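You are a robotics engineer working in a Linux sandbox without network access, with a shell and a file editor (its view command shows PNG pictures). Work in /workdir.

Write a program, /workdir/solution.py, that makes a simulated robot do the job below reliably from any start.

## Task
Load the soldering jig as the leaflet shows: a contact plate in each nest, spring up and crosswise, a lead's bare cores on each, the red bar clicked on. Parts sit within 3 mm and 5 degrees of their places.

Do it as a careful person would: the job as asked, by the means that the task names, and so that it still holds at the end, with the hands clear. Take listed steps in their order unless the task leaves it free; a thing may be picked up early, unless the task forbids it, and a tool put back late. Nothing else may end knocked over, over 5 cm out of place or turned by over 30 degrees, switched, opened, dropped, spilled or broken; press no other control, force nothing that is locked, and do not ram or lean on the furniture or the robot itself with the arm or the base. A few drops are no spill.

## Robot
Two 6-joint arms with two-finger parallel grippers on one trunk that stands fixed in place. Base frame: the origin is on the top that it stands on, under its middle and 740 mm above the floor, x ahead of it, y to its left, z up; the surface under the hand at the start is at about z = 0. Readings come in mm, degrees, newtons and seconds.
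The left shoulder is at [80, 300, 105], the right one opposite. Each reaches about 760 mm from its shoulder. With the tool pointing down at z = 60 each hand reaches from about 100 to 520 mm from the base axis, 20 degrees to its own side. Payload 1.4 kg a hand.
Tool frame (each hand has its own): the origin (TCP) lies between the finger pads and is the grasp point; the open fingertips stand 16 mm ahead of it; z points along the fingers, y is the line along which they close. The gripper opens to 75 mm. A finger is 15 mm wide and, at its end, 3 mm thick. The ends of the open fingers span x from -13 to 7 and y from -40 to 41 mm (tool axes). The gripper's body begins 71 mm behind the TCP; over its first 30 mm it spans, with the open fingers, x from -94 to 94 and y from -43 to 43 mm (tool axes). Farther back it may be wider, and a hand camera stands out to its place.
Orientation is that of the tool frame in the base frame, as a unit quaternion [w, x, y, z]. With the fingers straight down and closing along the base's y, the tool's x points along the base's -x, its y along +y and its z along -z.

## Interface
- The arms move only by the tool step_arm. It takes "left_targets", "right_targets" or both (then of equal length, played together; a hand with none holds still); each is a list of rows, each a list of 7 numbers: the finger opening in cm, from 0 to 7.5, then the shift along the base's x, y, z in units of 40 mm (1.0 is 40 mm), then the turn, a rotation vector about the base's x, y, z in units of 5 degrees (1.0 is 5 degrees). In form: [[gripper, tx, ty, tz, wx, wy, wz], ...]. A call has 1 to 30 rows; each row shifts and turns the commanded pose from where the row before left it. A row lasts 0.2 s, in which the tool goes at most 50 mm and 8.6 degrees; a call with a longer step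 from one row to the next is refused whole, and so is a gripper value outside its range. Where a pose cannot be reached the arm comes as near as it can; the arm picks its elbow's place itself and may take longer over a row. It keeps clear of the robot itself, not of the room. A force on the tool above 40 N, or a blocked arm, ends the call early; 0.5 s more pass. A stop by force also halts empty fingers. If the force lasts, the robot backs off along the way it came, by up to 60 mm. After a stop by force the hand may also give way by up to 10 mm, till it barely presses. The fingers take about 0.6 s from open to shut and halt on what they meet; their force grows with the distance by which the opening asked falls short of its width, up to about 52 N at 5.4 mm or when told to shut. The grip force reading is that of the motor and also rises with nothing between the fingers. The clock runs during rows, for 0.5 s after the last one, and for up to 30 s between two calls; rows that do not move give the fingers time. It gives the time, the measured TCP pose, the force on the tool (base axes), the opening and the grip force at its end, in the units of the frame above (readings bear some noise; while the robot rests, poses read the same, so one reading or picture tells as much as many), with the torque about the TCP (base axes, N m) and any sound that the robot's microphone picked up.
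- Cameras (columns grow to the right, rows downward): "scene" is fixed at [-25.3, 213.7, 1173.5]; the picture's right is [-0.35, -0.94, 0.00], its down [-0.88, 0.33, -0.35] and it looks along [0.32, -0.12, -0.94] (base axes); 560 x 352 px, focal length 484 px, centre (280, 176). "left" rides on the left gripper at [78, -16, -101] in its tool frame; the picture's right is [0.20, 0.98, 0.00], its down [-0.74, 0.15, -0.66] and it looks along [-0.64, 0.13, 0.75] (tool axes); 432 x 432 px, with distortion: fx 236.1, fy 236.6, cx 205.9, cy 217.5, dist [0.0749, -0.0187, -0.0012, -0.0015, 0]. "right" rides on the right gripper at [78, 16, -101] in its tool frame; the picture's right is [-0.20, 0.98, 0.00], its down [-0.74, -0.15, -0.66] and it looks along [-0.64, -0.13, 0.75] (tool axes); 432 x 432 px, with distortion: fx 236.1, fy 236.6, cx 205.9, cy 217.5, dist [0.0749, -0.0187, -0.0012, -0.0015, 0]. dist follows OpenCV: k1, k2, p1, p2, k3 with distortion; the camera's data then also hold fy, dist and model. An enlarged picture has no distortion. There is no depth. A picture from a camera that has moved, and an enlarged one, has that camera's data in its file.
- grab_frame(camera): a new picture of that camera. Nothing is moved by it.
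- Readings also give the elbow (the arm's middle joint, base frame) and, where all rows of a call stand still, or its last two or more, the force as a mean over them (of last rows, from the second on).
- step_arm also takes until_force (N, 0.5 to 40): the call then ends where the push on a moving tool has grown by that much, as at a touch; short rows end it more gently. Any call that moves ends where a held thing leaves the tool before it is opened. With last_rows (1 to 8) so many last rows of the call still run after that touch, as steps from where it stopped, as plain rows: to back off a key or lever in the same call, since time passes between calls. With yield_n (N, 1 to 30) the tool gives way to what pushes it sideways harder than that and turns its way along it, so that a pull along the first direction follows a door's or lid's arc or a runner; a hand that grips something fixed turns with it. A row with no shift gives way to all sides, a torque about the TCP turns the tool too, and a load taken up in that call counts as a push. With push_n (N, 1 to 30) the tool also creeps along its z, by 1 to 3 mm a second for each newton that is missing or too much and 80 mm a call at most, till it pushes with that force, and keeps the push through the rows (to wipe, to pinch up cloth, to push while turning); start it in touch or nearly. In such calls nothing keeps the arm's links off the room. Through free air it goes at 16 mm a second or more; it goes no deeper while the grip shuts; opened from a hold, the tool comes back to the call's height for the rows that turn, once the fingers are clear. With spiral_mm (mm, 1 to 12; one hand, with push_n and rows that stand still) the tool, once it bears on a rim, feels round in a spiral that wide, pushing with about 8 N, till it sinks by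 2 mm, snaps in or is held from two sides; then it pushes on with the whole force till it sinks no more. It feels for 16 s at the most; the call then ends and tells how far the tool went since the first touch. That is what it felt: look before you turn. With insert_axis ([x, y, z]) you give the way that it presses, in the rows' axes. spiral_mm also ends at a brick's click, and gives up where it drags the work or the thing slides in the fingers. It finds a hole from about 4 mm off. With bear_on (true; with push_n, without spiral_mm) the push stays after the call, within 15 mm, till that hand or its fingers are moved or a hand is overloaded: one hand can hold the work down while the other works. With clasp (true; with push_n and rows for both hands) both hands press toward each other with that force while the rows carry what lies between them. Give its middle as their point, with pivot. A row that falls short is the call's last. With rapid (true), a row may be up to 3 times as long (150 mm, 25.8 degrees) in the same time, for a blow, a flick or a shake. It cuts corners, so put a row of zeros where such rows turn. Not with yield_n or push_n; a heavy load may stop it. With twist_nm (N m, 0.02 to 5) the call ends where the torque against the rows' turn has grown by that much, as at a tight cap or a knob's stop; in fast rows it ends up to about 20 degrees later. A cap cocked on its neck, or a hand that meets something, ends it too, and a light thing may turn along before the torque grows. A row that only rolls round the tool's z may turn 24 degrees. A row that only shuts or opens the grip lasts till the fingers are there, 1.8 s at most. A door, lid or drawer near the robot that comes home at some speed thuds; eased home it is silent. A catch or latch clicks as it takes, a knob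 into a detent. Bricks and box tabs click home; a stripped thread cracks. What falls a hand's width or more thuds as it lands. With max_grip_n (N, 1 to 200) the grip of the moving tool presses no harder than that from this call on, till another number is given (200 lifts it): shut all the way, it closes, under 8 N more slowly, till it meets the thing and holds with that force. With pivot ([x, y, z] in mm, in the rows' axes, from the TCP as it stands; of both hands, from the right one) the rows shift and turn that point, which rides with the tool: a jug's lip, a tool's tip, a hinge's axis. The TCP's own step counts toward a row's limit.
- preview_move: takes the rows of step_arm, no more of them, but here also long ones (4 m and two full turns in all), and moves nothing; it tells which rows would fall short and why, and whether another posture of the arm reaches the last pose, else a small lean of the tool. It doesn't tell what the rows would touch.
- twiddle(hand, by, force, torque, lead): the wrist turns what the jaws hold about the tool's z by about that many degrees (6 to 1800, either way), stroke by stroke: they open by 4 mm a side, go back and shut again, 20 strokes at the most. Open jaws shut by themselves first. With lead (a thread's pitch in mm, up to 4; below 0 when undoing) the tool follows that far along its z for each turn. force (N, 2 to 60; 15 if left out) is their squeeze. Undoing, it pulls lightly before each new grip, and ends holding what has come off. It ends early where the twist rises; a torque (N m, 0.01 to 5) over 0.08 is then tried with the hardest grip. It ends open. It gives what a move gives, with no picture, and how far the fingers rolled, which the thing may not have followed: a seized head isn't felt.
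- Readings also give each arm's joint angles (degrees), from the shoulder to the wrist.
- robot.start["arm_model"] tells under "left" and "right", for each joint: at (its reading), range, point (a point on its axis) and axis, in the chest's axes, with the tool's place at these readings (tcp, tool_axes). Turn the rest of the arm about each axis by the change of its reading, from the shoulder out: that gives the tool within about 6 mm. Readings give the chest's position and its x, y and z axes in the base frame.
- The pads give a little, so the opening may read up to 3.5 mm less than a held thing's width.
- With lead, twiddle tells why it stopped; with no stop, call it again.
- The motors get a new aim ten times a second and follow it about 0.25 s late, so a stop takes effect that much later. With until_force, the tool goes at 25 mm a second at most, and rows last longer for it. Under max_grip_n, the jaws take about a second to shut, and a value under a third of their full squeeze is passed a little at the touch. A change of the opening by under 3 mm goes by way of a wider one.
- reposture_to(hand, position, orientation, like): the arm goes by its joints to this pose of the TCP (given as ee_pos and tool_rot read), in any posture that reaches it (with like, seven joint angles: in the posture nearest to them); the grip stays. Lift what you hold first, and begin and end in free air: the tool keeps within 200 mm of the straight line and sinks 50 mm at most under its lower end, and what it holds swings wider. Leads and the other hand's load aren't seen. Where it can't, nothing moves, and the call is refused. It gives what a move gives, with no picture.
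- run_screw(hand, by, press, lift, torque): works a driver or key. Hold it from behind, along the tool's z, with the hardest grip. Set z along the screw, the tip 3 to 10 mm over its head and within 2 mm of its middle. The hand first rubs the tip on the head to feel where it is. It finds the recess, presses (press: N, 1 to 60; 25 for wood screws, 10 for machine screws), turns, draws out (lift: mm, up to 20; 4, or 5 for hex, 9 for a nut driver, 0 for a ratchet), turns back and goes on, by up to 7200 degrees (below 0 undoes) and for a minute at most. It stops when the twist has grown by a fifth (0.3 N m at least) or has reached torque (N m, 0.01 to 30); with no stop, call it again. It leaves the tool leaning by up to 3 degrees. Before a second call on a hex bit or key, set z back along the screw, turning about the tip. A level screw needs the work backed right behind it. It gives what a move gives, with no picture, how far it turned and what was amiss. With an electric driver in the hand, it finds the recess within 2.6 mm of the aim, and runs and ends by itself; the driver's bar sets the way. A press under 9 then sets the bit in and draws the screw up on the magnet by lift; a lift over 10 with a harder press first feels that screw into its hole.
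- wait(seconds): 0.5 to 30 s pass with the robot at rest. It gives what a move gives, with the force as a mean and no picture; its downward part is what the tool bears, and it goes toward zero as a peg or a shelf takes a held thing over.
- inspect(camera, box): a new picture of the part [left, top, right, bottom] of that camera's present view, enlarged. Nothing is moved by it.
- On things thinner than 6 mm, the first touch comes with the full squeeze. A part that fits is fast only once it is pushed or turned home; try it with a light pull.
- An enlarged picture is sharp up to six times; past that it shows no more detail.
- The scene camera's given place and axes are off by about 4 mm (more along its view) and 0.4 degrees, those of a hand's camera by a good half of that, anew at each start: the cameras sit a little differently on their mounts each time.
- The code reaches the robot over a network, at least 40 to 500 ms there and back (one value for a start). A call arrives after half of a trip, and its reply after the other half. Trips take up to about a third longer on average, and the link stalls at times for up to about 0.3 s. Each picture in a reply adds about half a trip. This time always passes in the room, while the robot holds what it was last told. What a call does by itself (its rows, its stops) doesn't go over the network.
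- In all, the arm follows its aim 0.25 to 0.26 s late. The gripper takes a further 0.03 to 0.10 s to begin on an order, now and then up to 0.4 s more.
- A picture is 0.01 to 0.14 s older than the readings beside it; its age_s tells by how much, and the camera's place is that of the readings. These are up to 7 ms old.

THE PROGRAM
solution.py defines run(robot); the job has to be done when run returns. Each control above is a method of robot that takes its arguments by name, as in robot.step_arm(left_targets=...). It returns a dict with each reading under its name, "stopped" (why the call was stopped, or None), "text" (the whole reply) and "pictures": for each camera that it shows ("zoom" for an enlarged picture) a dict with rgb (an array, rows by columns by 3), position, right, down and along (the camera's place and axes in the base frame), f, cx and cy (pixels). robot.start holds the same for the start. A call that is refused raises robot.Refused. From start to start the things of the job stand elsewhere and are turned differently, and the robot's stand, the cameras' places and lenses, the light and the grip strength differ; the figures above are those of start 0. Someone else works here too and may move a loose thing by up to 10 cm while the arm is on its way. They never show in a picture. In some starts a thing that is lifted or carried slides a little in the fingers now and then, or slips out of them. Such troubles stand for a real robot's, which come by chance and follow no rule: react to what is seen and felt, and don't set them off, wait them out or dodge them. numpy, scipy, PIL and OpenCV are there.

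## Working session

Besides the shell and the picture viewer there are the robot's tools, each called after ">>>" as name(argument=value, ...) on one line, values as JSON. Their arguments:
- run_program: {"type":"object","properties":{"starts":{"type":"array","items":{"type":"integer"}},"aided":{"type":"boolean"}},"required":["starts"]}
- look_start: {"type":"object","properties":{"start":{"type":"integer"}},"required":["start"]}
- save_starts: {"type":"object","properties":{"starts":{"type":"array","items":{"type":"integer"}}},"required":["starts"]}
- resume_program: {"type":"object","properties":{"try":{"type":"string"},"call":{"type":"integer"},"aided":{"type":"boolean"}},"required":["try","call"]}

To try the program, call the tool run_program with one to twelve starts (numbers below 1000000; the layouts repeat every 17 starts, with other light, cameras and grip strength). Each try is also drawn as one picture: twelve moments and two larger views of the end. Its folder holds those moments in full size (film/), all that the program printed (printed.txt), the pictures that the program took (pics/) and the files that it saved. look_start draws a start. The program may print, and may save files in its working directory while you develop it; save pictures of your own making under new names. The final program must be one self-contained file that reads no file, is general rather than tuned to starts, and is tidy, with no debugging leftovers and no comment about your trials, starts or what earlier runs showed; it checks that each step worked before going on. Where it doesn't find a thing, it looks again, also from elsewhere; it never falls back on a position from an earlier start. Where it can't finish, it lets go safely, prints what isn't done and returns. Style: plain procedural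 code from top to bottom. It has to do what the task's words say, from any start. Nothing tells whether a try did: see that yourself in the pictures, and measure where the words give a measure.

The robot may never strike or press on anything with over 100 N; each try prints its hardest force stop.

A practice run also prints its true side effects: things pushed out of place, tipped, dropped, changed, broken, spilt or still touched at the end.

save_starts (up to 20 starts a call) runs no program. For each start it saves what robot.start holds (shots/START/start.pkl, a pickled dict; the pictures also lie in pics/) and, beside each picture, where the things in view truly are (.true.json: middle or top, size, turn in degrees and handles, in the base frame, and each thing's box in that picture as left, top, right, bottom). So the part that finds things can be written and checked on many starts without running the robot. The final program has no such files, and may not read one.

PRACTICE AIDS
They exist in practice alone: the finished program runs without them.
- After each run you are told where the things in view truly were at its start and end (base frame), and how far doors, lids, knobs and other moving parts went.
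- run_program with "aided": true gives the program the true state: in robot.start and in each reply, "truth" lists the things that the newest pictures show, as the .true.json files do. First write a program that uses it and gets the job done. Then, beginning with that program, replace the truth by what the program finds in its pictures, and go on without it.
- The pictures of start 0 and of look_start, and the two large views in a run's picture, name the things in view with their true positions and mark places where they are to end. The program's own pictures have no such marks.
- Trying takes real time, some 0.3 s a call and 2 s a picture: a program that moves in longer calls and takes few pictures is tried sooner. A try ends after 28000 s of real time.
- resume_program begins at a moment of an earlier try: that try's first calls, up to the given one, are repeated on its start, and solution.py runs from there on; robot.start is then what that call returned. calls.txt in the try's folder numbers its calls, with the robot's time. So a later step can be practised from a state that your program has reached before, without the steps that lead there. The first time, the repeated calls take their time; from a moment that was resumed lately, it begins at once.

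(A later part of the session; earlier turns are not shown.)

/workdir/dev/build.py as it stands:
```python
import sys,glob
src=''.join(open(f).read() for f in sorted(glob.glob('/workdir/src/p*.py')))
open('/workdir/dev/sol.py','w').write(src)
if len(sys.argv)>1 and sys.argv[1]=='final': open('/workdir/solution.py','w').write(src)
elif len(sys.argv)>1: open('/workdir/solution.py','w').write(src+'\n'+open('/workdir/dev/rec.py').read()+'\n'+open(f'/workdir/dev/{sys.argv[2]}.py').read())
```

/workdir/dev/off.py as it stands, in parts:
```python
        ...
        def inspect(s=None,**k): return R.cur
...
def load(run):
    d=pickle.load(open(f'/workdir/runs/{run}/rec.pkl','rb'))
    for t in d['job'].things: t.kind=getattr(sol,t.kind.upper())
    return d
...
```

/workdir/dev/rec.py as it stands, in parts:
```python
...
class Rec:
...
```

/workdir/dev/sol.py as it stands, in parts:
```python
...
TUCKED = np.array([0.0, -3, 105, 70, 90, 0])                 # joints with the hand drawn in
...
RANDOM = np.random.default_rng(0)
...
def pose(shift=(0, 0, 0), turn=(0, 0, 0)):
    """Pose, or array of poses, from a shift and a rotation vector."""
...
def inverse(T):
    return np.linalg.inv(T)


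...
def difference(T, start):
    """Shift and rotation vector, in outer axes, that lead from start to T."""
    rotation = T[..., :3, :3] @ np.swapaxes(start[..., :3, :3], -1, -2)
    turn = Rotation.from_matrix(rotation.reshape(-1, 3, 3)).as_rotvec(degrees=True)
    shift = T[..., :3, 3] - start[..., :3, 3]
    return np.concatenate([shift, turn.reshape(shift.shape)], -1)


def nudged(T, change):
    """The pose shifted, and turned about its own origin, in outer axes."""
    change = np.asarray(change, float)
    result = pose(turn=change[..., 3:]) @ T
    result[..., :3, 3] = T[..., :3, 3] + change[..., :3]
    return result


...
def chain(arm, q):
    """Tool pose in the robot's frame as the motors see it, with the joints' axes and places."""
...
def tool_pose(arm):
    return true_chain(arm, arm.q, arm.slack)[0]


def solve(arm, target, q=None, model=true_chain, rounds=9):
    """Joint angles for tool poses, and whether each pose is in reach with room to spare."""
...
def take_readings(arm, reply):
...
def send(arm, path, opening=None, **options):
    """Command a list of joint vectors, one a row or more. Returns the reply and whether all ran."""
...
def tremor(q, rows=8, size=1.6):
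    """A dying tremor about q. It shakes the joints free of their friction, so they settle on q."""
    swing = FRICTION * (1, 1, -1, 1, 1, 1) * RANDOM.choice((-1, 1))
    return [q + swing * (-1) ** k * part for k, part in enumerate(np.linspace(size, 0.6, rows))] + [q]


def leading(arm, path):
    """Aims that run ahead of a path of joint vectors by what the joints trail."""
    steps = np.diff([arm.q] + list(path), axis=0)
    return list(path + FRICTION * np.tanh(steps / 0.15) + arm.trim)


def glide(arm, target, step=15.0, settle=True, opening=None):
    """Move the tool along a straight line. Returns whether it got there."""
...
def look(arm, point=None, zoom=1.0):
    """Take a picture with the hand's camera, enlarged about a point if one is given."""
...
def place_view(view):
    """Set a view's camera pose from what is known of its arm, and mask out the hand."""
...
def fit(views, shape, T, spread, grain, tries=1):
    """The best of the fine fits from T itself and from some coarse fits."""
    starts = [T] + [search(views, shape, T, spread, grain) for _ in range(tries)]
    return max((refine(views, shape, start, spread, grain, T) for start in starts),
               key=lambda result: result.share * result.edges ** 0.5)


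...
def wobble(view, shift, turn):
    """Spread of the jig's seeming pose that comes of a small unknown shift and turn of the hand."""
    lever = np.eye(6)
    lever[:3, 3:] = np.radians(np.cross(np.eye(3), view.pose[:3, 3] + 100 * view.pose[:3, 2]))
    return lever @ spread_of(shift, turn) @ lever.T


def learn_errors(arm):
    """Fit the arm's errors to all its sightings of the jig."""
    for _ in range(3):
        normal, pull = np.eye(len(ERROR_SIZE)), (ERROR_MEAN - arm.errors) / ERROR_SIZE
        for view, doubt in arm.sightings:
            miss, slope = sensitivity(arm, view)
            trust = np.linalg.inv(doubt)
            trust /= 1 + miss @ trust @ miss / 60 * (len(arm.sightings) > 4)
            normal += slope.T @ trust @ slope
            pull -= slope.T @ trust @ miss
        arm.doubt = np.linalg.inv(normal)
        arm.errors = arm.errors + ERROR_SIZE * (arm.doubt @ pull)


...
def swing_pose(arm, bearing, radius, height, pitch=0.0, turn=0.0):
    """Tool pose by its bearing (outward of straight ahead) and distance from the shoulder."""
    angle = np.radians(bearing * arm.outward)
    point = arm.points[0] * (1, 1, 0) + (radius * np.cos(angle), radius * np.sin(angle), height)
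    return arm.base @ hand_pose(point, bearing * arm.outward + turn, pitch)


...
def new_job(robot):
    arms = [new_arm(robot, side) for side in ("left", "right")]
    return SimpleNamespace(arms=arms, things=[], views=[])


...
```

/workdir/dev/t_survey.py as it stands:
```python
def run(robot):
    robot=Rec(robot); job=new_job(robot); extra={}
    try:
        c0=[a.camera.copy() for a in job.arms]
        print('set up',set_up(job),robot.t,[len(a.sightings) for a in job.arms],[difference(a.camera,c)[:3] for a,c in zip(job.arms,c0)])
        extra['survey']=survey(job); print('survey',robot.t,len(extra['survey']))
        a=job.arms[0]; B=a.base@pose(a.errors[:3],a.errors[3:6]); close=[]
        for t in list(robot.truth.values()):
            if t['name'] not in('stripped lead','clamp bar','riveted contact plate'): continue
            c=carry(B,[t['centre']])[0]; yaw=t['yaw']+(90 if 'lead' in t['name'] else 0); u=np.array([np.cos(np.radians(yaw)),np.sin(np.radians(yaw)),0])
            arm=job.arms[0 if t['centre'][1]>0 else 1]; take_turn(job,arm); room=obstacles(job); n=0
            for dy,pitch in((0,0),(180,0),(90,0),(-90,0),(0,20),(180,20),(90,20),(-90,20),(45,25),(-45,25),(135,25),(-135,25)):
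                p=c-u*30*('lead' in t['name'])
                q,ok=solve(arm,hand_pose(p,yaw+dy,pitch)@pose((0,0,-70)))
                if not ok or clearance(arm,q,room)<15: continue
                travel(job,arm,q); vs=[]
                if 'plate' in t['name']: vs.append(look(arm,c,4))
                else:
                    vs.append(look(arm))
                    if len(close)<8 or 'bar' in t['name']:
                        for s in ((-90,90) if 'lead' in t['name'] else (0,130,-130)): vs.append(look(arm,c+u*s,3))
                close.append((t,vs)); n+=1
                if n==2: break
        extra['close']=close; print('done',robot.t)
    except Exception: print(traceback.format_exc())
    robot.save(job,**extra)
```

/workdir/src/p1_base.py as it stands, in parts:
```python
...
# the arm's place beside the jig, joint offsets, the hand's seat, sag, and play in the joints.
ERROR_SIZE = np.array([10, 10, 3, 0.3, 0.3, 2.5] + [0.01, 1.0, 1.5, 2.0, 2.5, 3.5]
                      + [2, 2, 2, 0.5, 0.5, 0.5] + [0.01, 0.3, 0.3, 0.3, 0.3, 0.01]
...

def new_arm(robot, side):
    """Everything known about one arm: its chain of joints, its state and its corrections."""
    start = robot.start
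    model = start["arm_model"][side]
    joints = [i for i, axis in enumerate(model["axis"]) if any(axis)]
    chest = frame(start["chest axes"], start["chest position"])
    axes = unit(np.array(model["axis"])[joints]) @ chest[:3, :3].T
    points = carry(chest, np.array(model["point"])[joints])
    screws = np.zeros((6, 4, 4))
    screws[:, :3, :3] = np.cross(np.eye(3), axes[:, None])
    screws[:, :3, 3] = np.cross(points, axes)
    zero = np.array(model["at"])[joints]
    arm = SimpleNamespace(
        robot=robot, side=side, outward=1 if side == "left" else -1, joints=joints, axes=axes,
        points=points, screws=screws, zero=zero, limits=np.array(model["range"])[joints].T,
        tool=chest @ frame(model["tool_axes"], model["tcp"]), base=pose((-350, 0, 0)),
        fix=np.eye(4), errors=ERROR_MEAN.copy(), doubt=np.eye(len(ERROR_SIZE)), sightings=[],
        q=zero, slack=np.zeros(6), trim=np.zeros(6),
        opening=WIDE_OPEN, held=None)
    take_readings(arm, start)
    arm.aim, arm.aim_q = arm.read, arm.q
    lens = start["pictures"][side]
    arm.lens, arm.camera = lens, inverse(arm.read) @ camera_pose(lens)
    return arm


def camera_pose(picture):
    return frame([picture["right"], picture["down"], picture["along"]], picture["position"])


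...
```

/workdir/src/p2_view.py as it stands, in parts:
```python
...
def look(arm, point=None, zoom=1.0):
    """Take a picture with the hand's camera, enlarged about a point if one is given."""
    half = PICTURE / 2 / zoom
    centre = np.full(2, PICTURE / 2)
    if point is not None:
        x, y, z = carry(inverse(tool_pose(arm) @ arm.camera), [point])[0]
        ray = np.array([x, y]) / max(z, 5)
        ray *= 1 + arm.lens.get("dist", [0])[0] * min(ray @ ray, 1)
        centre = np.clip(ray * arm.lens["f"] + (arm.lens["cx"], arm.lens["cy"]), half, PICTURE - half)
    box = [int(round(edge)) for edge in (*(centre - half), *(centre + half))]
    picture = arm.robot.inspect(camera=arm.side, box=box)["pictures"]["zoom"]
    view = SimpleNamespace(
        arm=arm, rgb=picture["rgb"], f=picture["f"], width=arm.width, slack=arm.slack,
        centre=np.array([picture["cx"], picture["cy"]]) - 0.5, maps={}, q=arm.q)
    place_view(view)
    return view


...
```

>>> run_program(starts=[17,13], aided=true)

```text
start 17: the program ran to its end; ended at 494 s after 311 calls; force stops 0; side effects: none; picture: runs/015_start17/film.png
truly, at the start (base frame, mm): stripped lead middle [287.0, 460.0, 5.0], turned -38.0 degrees; riveted contact plate middle [503.0, -192.0, 7.0], turned 92.0 degrees; stripped lead middle [411.0, 379.0, 21.0], turned -74.0 degrees; riveted contact plate middle [229.0, -300.0, 7.0], turned 1.0 degrees; stripped lead middle [256.0, 30.0, 17.0], turned 177.0 degrees; riveted contact plate middle [386.0, -70.0, 19.0], turned 169.0 degrees; stripped lead middle [443.0, 43.0, 17.0], turned 2.0 degrees; riveted contact plate middle [427.0, -247.0, 25.0], turned 104.0 degrees; stripped lead middle [371.0, 254.0, 20.0], turned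 -84.0 degrees; clamp bar middle [438.0, -452.0, 14.0], turned -36.0 degrees; lead rack middle [423.0, 334.0, 11.0], turned -74.0 degrees; plate board middle [433.0, -242.0, 9.0], turned -90.0 degrees; plate board middle [320.0, -265.0, 9.0], turned -90.0 degrees; half-used wire spool middle [660.0, -400.0, 14.0], turned 110.0 degrees; taped grommet carton middle [650.0, 500.0, 43.0], turned -94.0 degrees; shut rosin tin middle [630.0, -510.0, 11.0], turned -65.0 degrees
truly, at the end (base frame, mm): stripped lead middle [287.0, 460.0, 5.0], turned -38.0 degrees; riveted contact plate middle [503.0, -192.0, 7.0], turned 92.0 degrees; stripped lead middle [411.0, 379.0, 21.0], turned -74.0 degrees; riveted contact plate middle [229.0, -300.0, 7.0], turned 1.0 degrees; stripped lead middle [256.0, 30.0, 17.0], turned 177.0 degrees; riveted contact plate middle [386.0, -70.0, 19.0], turned 169.0 degrees; stripped lead middle [443.0, 43.0, 17.0], turned 2.0 degrees; riveted contact plate middle [427.0, -247.0, 25.0], turned 104.0 degrees; stripped lead middle [371.0, 254.0, 20.0], turned -84.0 degrees; clamp bar middle [438.0, -452.0, 14.0], turned -36.0 degrees; plate board middle [433.0, -242.0, 9.0], turned -90.0 degrees; plate board middle [320.0, -265.0, 9.0], turned -90.0 degrees; lead rack middle [423.0, 334.0, 11.0], turned -74.0 degrees; leaflet middle [649.0, 10.0, 133.0], turned -90.0 degrees; taped grommet carton middle [650.0, 500.0, 43.0], turned -94.0 degrees
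set up True 118.9

start 13: the program ran to its end; ended at 543 s after 315 calls; force stops 0; side effects: none; picture: runs/015_start13/film.png
truly, at the start (base frame, mm): riveted contact plate middle [459.0, -125.0, 12.0], turned -146.0 degrees; stripped lead middle [214.0, 652.0, 5.0], turned 55.0 degrees; stripped lead middle [320.0, 502.0, 21.0], turned -99.0 degrees; stripped lead middle [313.0, 456.0, 21.0], turned -99.0 degrees; riveted contact plate middle [223.0, -56.0, 7.0], turned 118.0 degrees; stripped lead middle [306.0, 409.0, 21.0], turned -99.0 degrees; riveted contact plate middle [511.0, -19.0, 12.0], turned -58.0 degrees; stripped lead middle [299.0, 363.0, 21.0], turned -99.0 degrees; clamp bar middle [400.0, -279.0, 14.0], turned -23.0 degrees; lead rack middle [312.0, 456.0, 11.0], turned -99.0 degrees; plate board middle [426.0, -113.0, 9.0], turned -87.0 degrees; plate board middle [320.0, -115.0, 9.0], turned -90.0 degrees; shut rosin tin middle [630.0, -360.0, 11.0], turned -65.0 degrees; half-used wire spool middle [660.0, -250.0, 14.0], turned 110.0 degrees; taped grommet carton middle [650.0, 650.0, 43.0], turned -94.0 degrees
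truly, at the end (base frame, mm): riveted contact plate middle [459.0, -125.0, 12.0], turned -146.0 degrees; stripped lead middle [214.0, 652.0, 5.0], turned 55.0 degrees; riveted contact plate middle [315.0, 64.0, 19.0], turned -60.0 degrees; stripped lead middle [320.0, 502.0, 21.0], turned -99.0 degrees; riveted contact plate middle [318.0, 186.0, 19.0], turned -52.0 degrees; stripped lead middle [313.0, 456.0, 21.0], turned -99.0 degrees; riveted contact plate middle [223.0, -56.0, 7.0], turned 118.0 degrees; stripped lead middle [306.0, 409.0, 21.0], turned -99.0 degrees; riveted contact plate middle [511.0, -19.0, 12.0], turned -58.0 degrees; stripped lead middle [299.0, 363.0, 21.0], turned -99.0 degrees; clamp bar middle [400.0, -279.0, 14.0], turned -23.0 degrees; plate board middle [320.0, -115.0, 9.0], turned -90.0 degrees; lead rack middle [312.0, 456.0, 11.0], turned -99.0 degrees; plate board middle [426.0, -113.0, 9.0], turned -87.0 degrees; leaflet middle [645.0, 137.0, 133.0], turned -89.0 degrees; half-used wire spool middle [660.0, -250.0, 14.0], turned 110.0 degrees
set up True 121.8
```

```bash
cd /workdir && cat > tmp/a.py <<'E'
import sys; sys.path.insert(0,'/workdir/dev')
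from off import *
out=[]
for run in('015_start17','015_start13'):
    d=load(run); job=d['job']
    for a in job.arms:
        rows=[]
        for v,mode in d['data']:
            if v.arm is not a: continue
            a.fix=np.eye(4); place_view(v); r=fit([v],jig_shape,np.eye(4),wobble(v,2.5,.5),.4,2)
            if r.edges>140 and r.share>.45:
                T=inverse(r.pose)@v.pose
                rows.append(dict(q=v.q,slack=v.slack,cam=T,given=v.given,told=r.told,mode=mode,share=r.share,pred=v.pose))
            v.maps={}
        a.sightings=[]; out.append((run,a,rows)); print(run,a.side,len(rows),np.mean([r['share'] for r in rows]))
pickle.dump(out,open('tmp/cal.pkl','wb'))
E
python3 tmp/a.py
cat > tmp/b.py <<'E'
import sys; sys.path.insert(0,'/workdir/dev')
from off import *
from scipy.optimize import least_squares
D=pickle.load(open('tmp/cal.pkl','rb'))
def loads(arm,q):
    T,axes,points=chain(arm,q); hand=T[...,:3,3]-44*T[...,:3,0]-100*T[...,:3,2]
    return [(np.cross(m[:,None]-points,(0,0,-1))*axes).sum(-1)/300 for m in(points[:,2],points[:,3],hand)]
for run,a,rows in D:
    q=np.array([r['q'] for r in rows]); sl=np.array([r['slack'] for r in rows]); C=np.array([r['cam'] for r in rows]); mode=np.array([r['mode'] for r in rows])
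    G=np.array([r['given'] for r in rows]); M=inverse(chain(a,q)[0])@G; M0=nudged(M[0],difference(M,M[0]).mean(0)); qc=solve(a,G@inverse(M0),q,chain,3)[0]
    print(run,a.side,'qc-q',(qc-q).std(0),M0[:3,3])
    Ttrue=C@inverse(a.camera); L=loads(a,q); ld=L[2].copy(); ld[:,:2]+=L[0][:,:2]; ld[:,:3]+=L[1][:,:3]
    def model(x,q,use):
        p=x.reshape(-1,6)*use[:,None]
        qq=q+p[1]+p[3]*ld+p[4]*sl+p[5]*np.tanh(ld/.02)+p[6]*np.radians(q-TUCKED)
        return a.base@pose(p[0,:3],p[0,3:])@chain(a,qq)[0]@pose(p[2,:3],p[2,3:])
    for name,use,Q in(('off',[1,1,0,0,0,0,0],q),('off+seat',[1,1,1,0,0,0,0],q),('+sag',[1,1,1,1,0,0,0],q),('+play',[1,1,1,1,1,0,0],q),('+play qc',[1,1,1,1,1,0,0],qc),('+gplay',[1,1,1,1,1,1,0],q),('+scale',[1,1,1,1,1,1,1],q)):
        use=np.array(use)
        f=lambda x:np.r_[(difference(model(x,Q,use),Ttrue)/[.5,.5,.5,.1,.1,.1]).ravel(),x/np.r_[[50]*6,.01,[10]*35]]
        s=least_squares(f,np.zeros(42),loss='soft_l1'); R=difference(model(s.x,Q,use),Ttrue); print('  ',name,np.sqrt((R**2).mean(0)),round(s.cost))
    p=s.x.reshape(-1,6); print(difference(inverse(a.base@pose(p[0,:3],p[0,3:])),np.eye(4))); print(p[1:])
E
python3 tmp/b.py
```

```text
015_start17 left 37 0.501319969481624
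015_start17 right 55 0.6010710865225627
015_start13 left 56 0.6219103850876996
015_start13 right 22 0.5269390919971282
015_start17 left qc-q [0.11 0.11 0.15 0.08 0.05 0.1 ] [  77.28  -16.19 -100.07]
   off [0.65 1.01 0.79 0.15 0.18 0.12] 158
   off+seat [0.57 0.72 0.81 0.14 0.16 0.12] 130
   +sag [0.59 0.65 0.75 0.11 0.13 0.12] 112
   +play [0.51 0.51 0.73 0.11 0.12 0.1 ] 94
   +play qc [0.53 0.49 0.8  0.11 0.11 0.11] 95
   +gplay [0.41 0.49 0.72 0.11 0.11 0.1 ] 86
   +scale [0.42 0.48 0.72 0.1  0.11 0.1 ] 84
[362.23   1.83  -0.53  -0.     0.66   0.24]
[[-0.    0.15  0.    3.9   0.19 -2.02]
 [-0.54  0.87 -0.68 -0.21 -0.01  1.32]
 [ 0.    0.14 -0.18 -0.36 -8.11 -0.02]
 [ 0.1  -0.   -0.01  0.    0.04  0.01]
 [ 0.    0.15  0.    0.23  0.1  -1.19]
 [ 0.07 -0.1   0.04 -0.3  -1.64  0.  ]]
015_start17 right qc-q [0.09 0.07 0.11 0.09 0.05 0.09] [  77.92   16.09 -100.82]
   off [0.62 1.55 0.74 0.18 0.24 0.12] 286
   off+seat [0.49 1.39 0.65 0.13 0.21 0.12] 223
   +sag [0.48 1.38 0.59 0.12 0.17 0.12] 192
   +play [0.46 1.39 0.58 0.12 0.17 0.11] 187
   +play qc [0.44 1.37 0.6  0.12 0.16 0.11] 175
   +gplay [0.46 1.38 0.59 0.13 0.17 0.11] 186
   +scale [0.46 1.31 0.61 0.12 0.17 0.11] 182
[377.93   3.47 -10.71   0.14   1.15   0.12]
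[[ 0.    0.56 -0.06 -1.52 -0.4   2.51]
 [-0.86  1.14  0.6   0.16 -0.08  1.58]
 [ 0.   -0.09  0.48  1.4   3.96  0.09]
 [ 0.04  0.   -0.03  0.01 -0.    0.03]
 [-0.    0.53 -0.06 -0.01  0.05  5.06]
 [-0.    0.3  -0.13  0.19  0.37  0.04]]
015_start13 left qc-q [0.11 0.1  0.15 0.1  0.07 0.12] [  77.62  -16.17 -100.23]
   off [0.59 0.84 0.41 0.17 0.17 0.1 ] 194
   off+seat [0.43 0.55 0.4  0.13 0.12 0.1 ] 126
   +sag [0.39 0.48 0.28 0.08 0.1  0.1 ] 93
   +play [0.33 0.39 0.28 0.08 0.09 0.09] 78
   +play qc [0.3  0.34 0.27 0.06 0.09 0.07] 62
   +gplay [0.34 0.38 0.27 0.08 0.09 0.09] 75
   +scale [0.34 0.37 0.29 0.08 0.08 0.09] 74
[385.19 147.56  -4.38  -0.04   0.47  -0.23]
[[ 0.    0.36 -0.35 -2.33 -0.76  0.01]
 [-0.89 -0.04  0.15 -0.14 -0.11  0.03]
 [-0.   -0.38  0.47  0.36  1.77 -0.11]
 [ 0.07  0.    0.01  0.01  0.03 -0.  ]
 [ 0.    0.36 -0.35  0.07  0.05 -6.31]
 [-0.    1.14 -0.05 -0.08  0.   -0.01]]
015_start13 right qc-q [0.05 0.51 1.   0.56 0.05 0.06] [  78.17   16.06 -100.66]
   off [1.27 1.13 2.43 0.4  0.38 0.12] 171
   off+seat [1.33 0.95 2.47 0.4  0.26 0.11] 132
   +sag [1.22 0.87 2.22 0.39 0.26 0.12] 122
   +play [1.11 0.86 2.2  0.38 0.25 0.11] 116
   +play qc [1.03 0.71 1.9  0.34 0.21 0.1 ] 103
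   +gplay [1.13 0.86 2.2  0.37 0.23 0.09] 114
   +scale [1.12 0.79 2.17 0.37 0.21 0.09] 110
[364.2  152.93   8.9    0.66  -0.23   0.71]
[[ -0.     0.23   0.37   1.71  -1.17  -2.87]
 [ -0.87  -1.04  -1.56   0.34   0.05  -2.  ]
 [ -0.    -0.17  -1.09   2.67  -0.94  -0.19]
 [  0.04  -0.    -0.02  -0.08   0.11   0.02]
 [  0.     0.23   0.37   1.67  -0.02 -22.94]
 [ -0.28   0.49  -0.1   -0.37  -0.24   0.07]]
```

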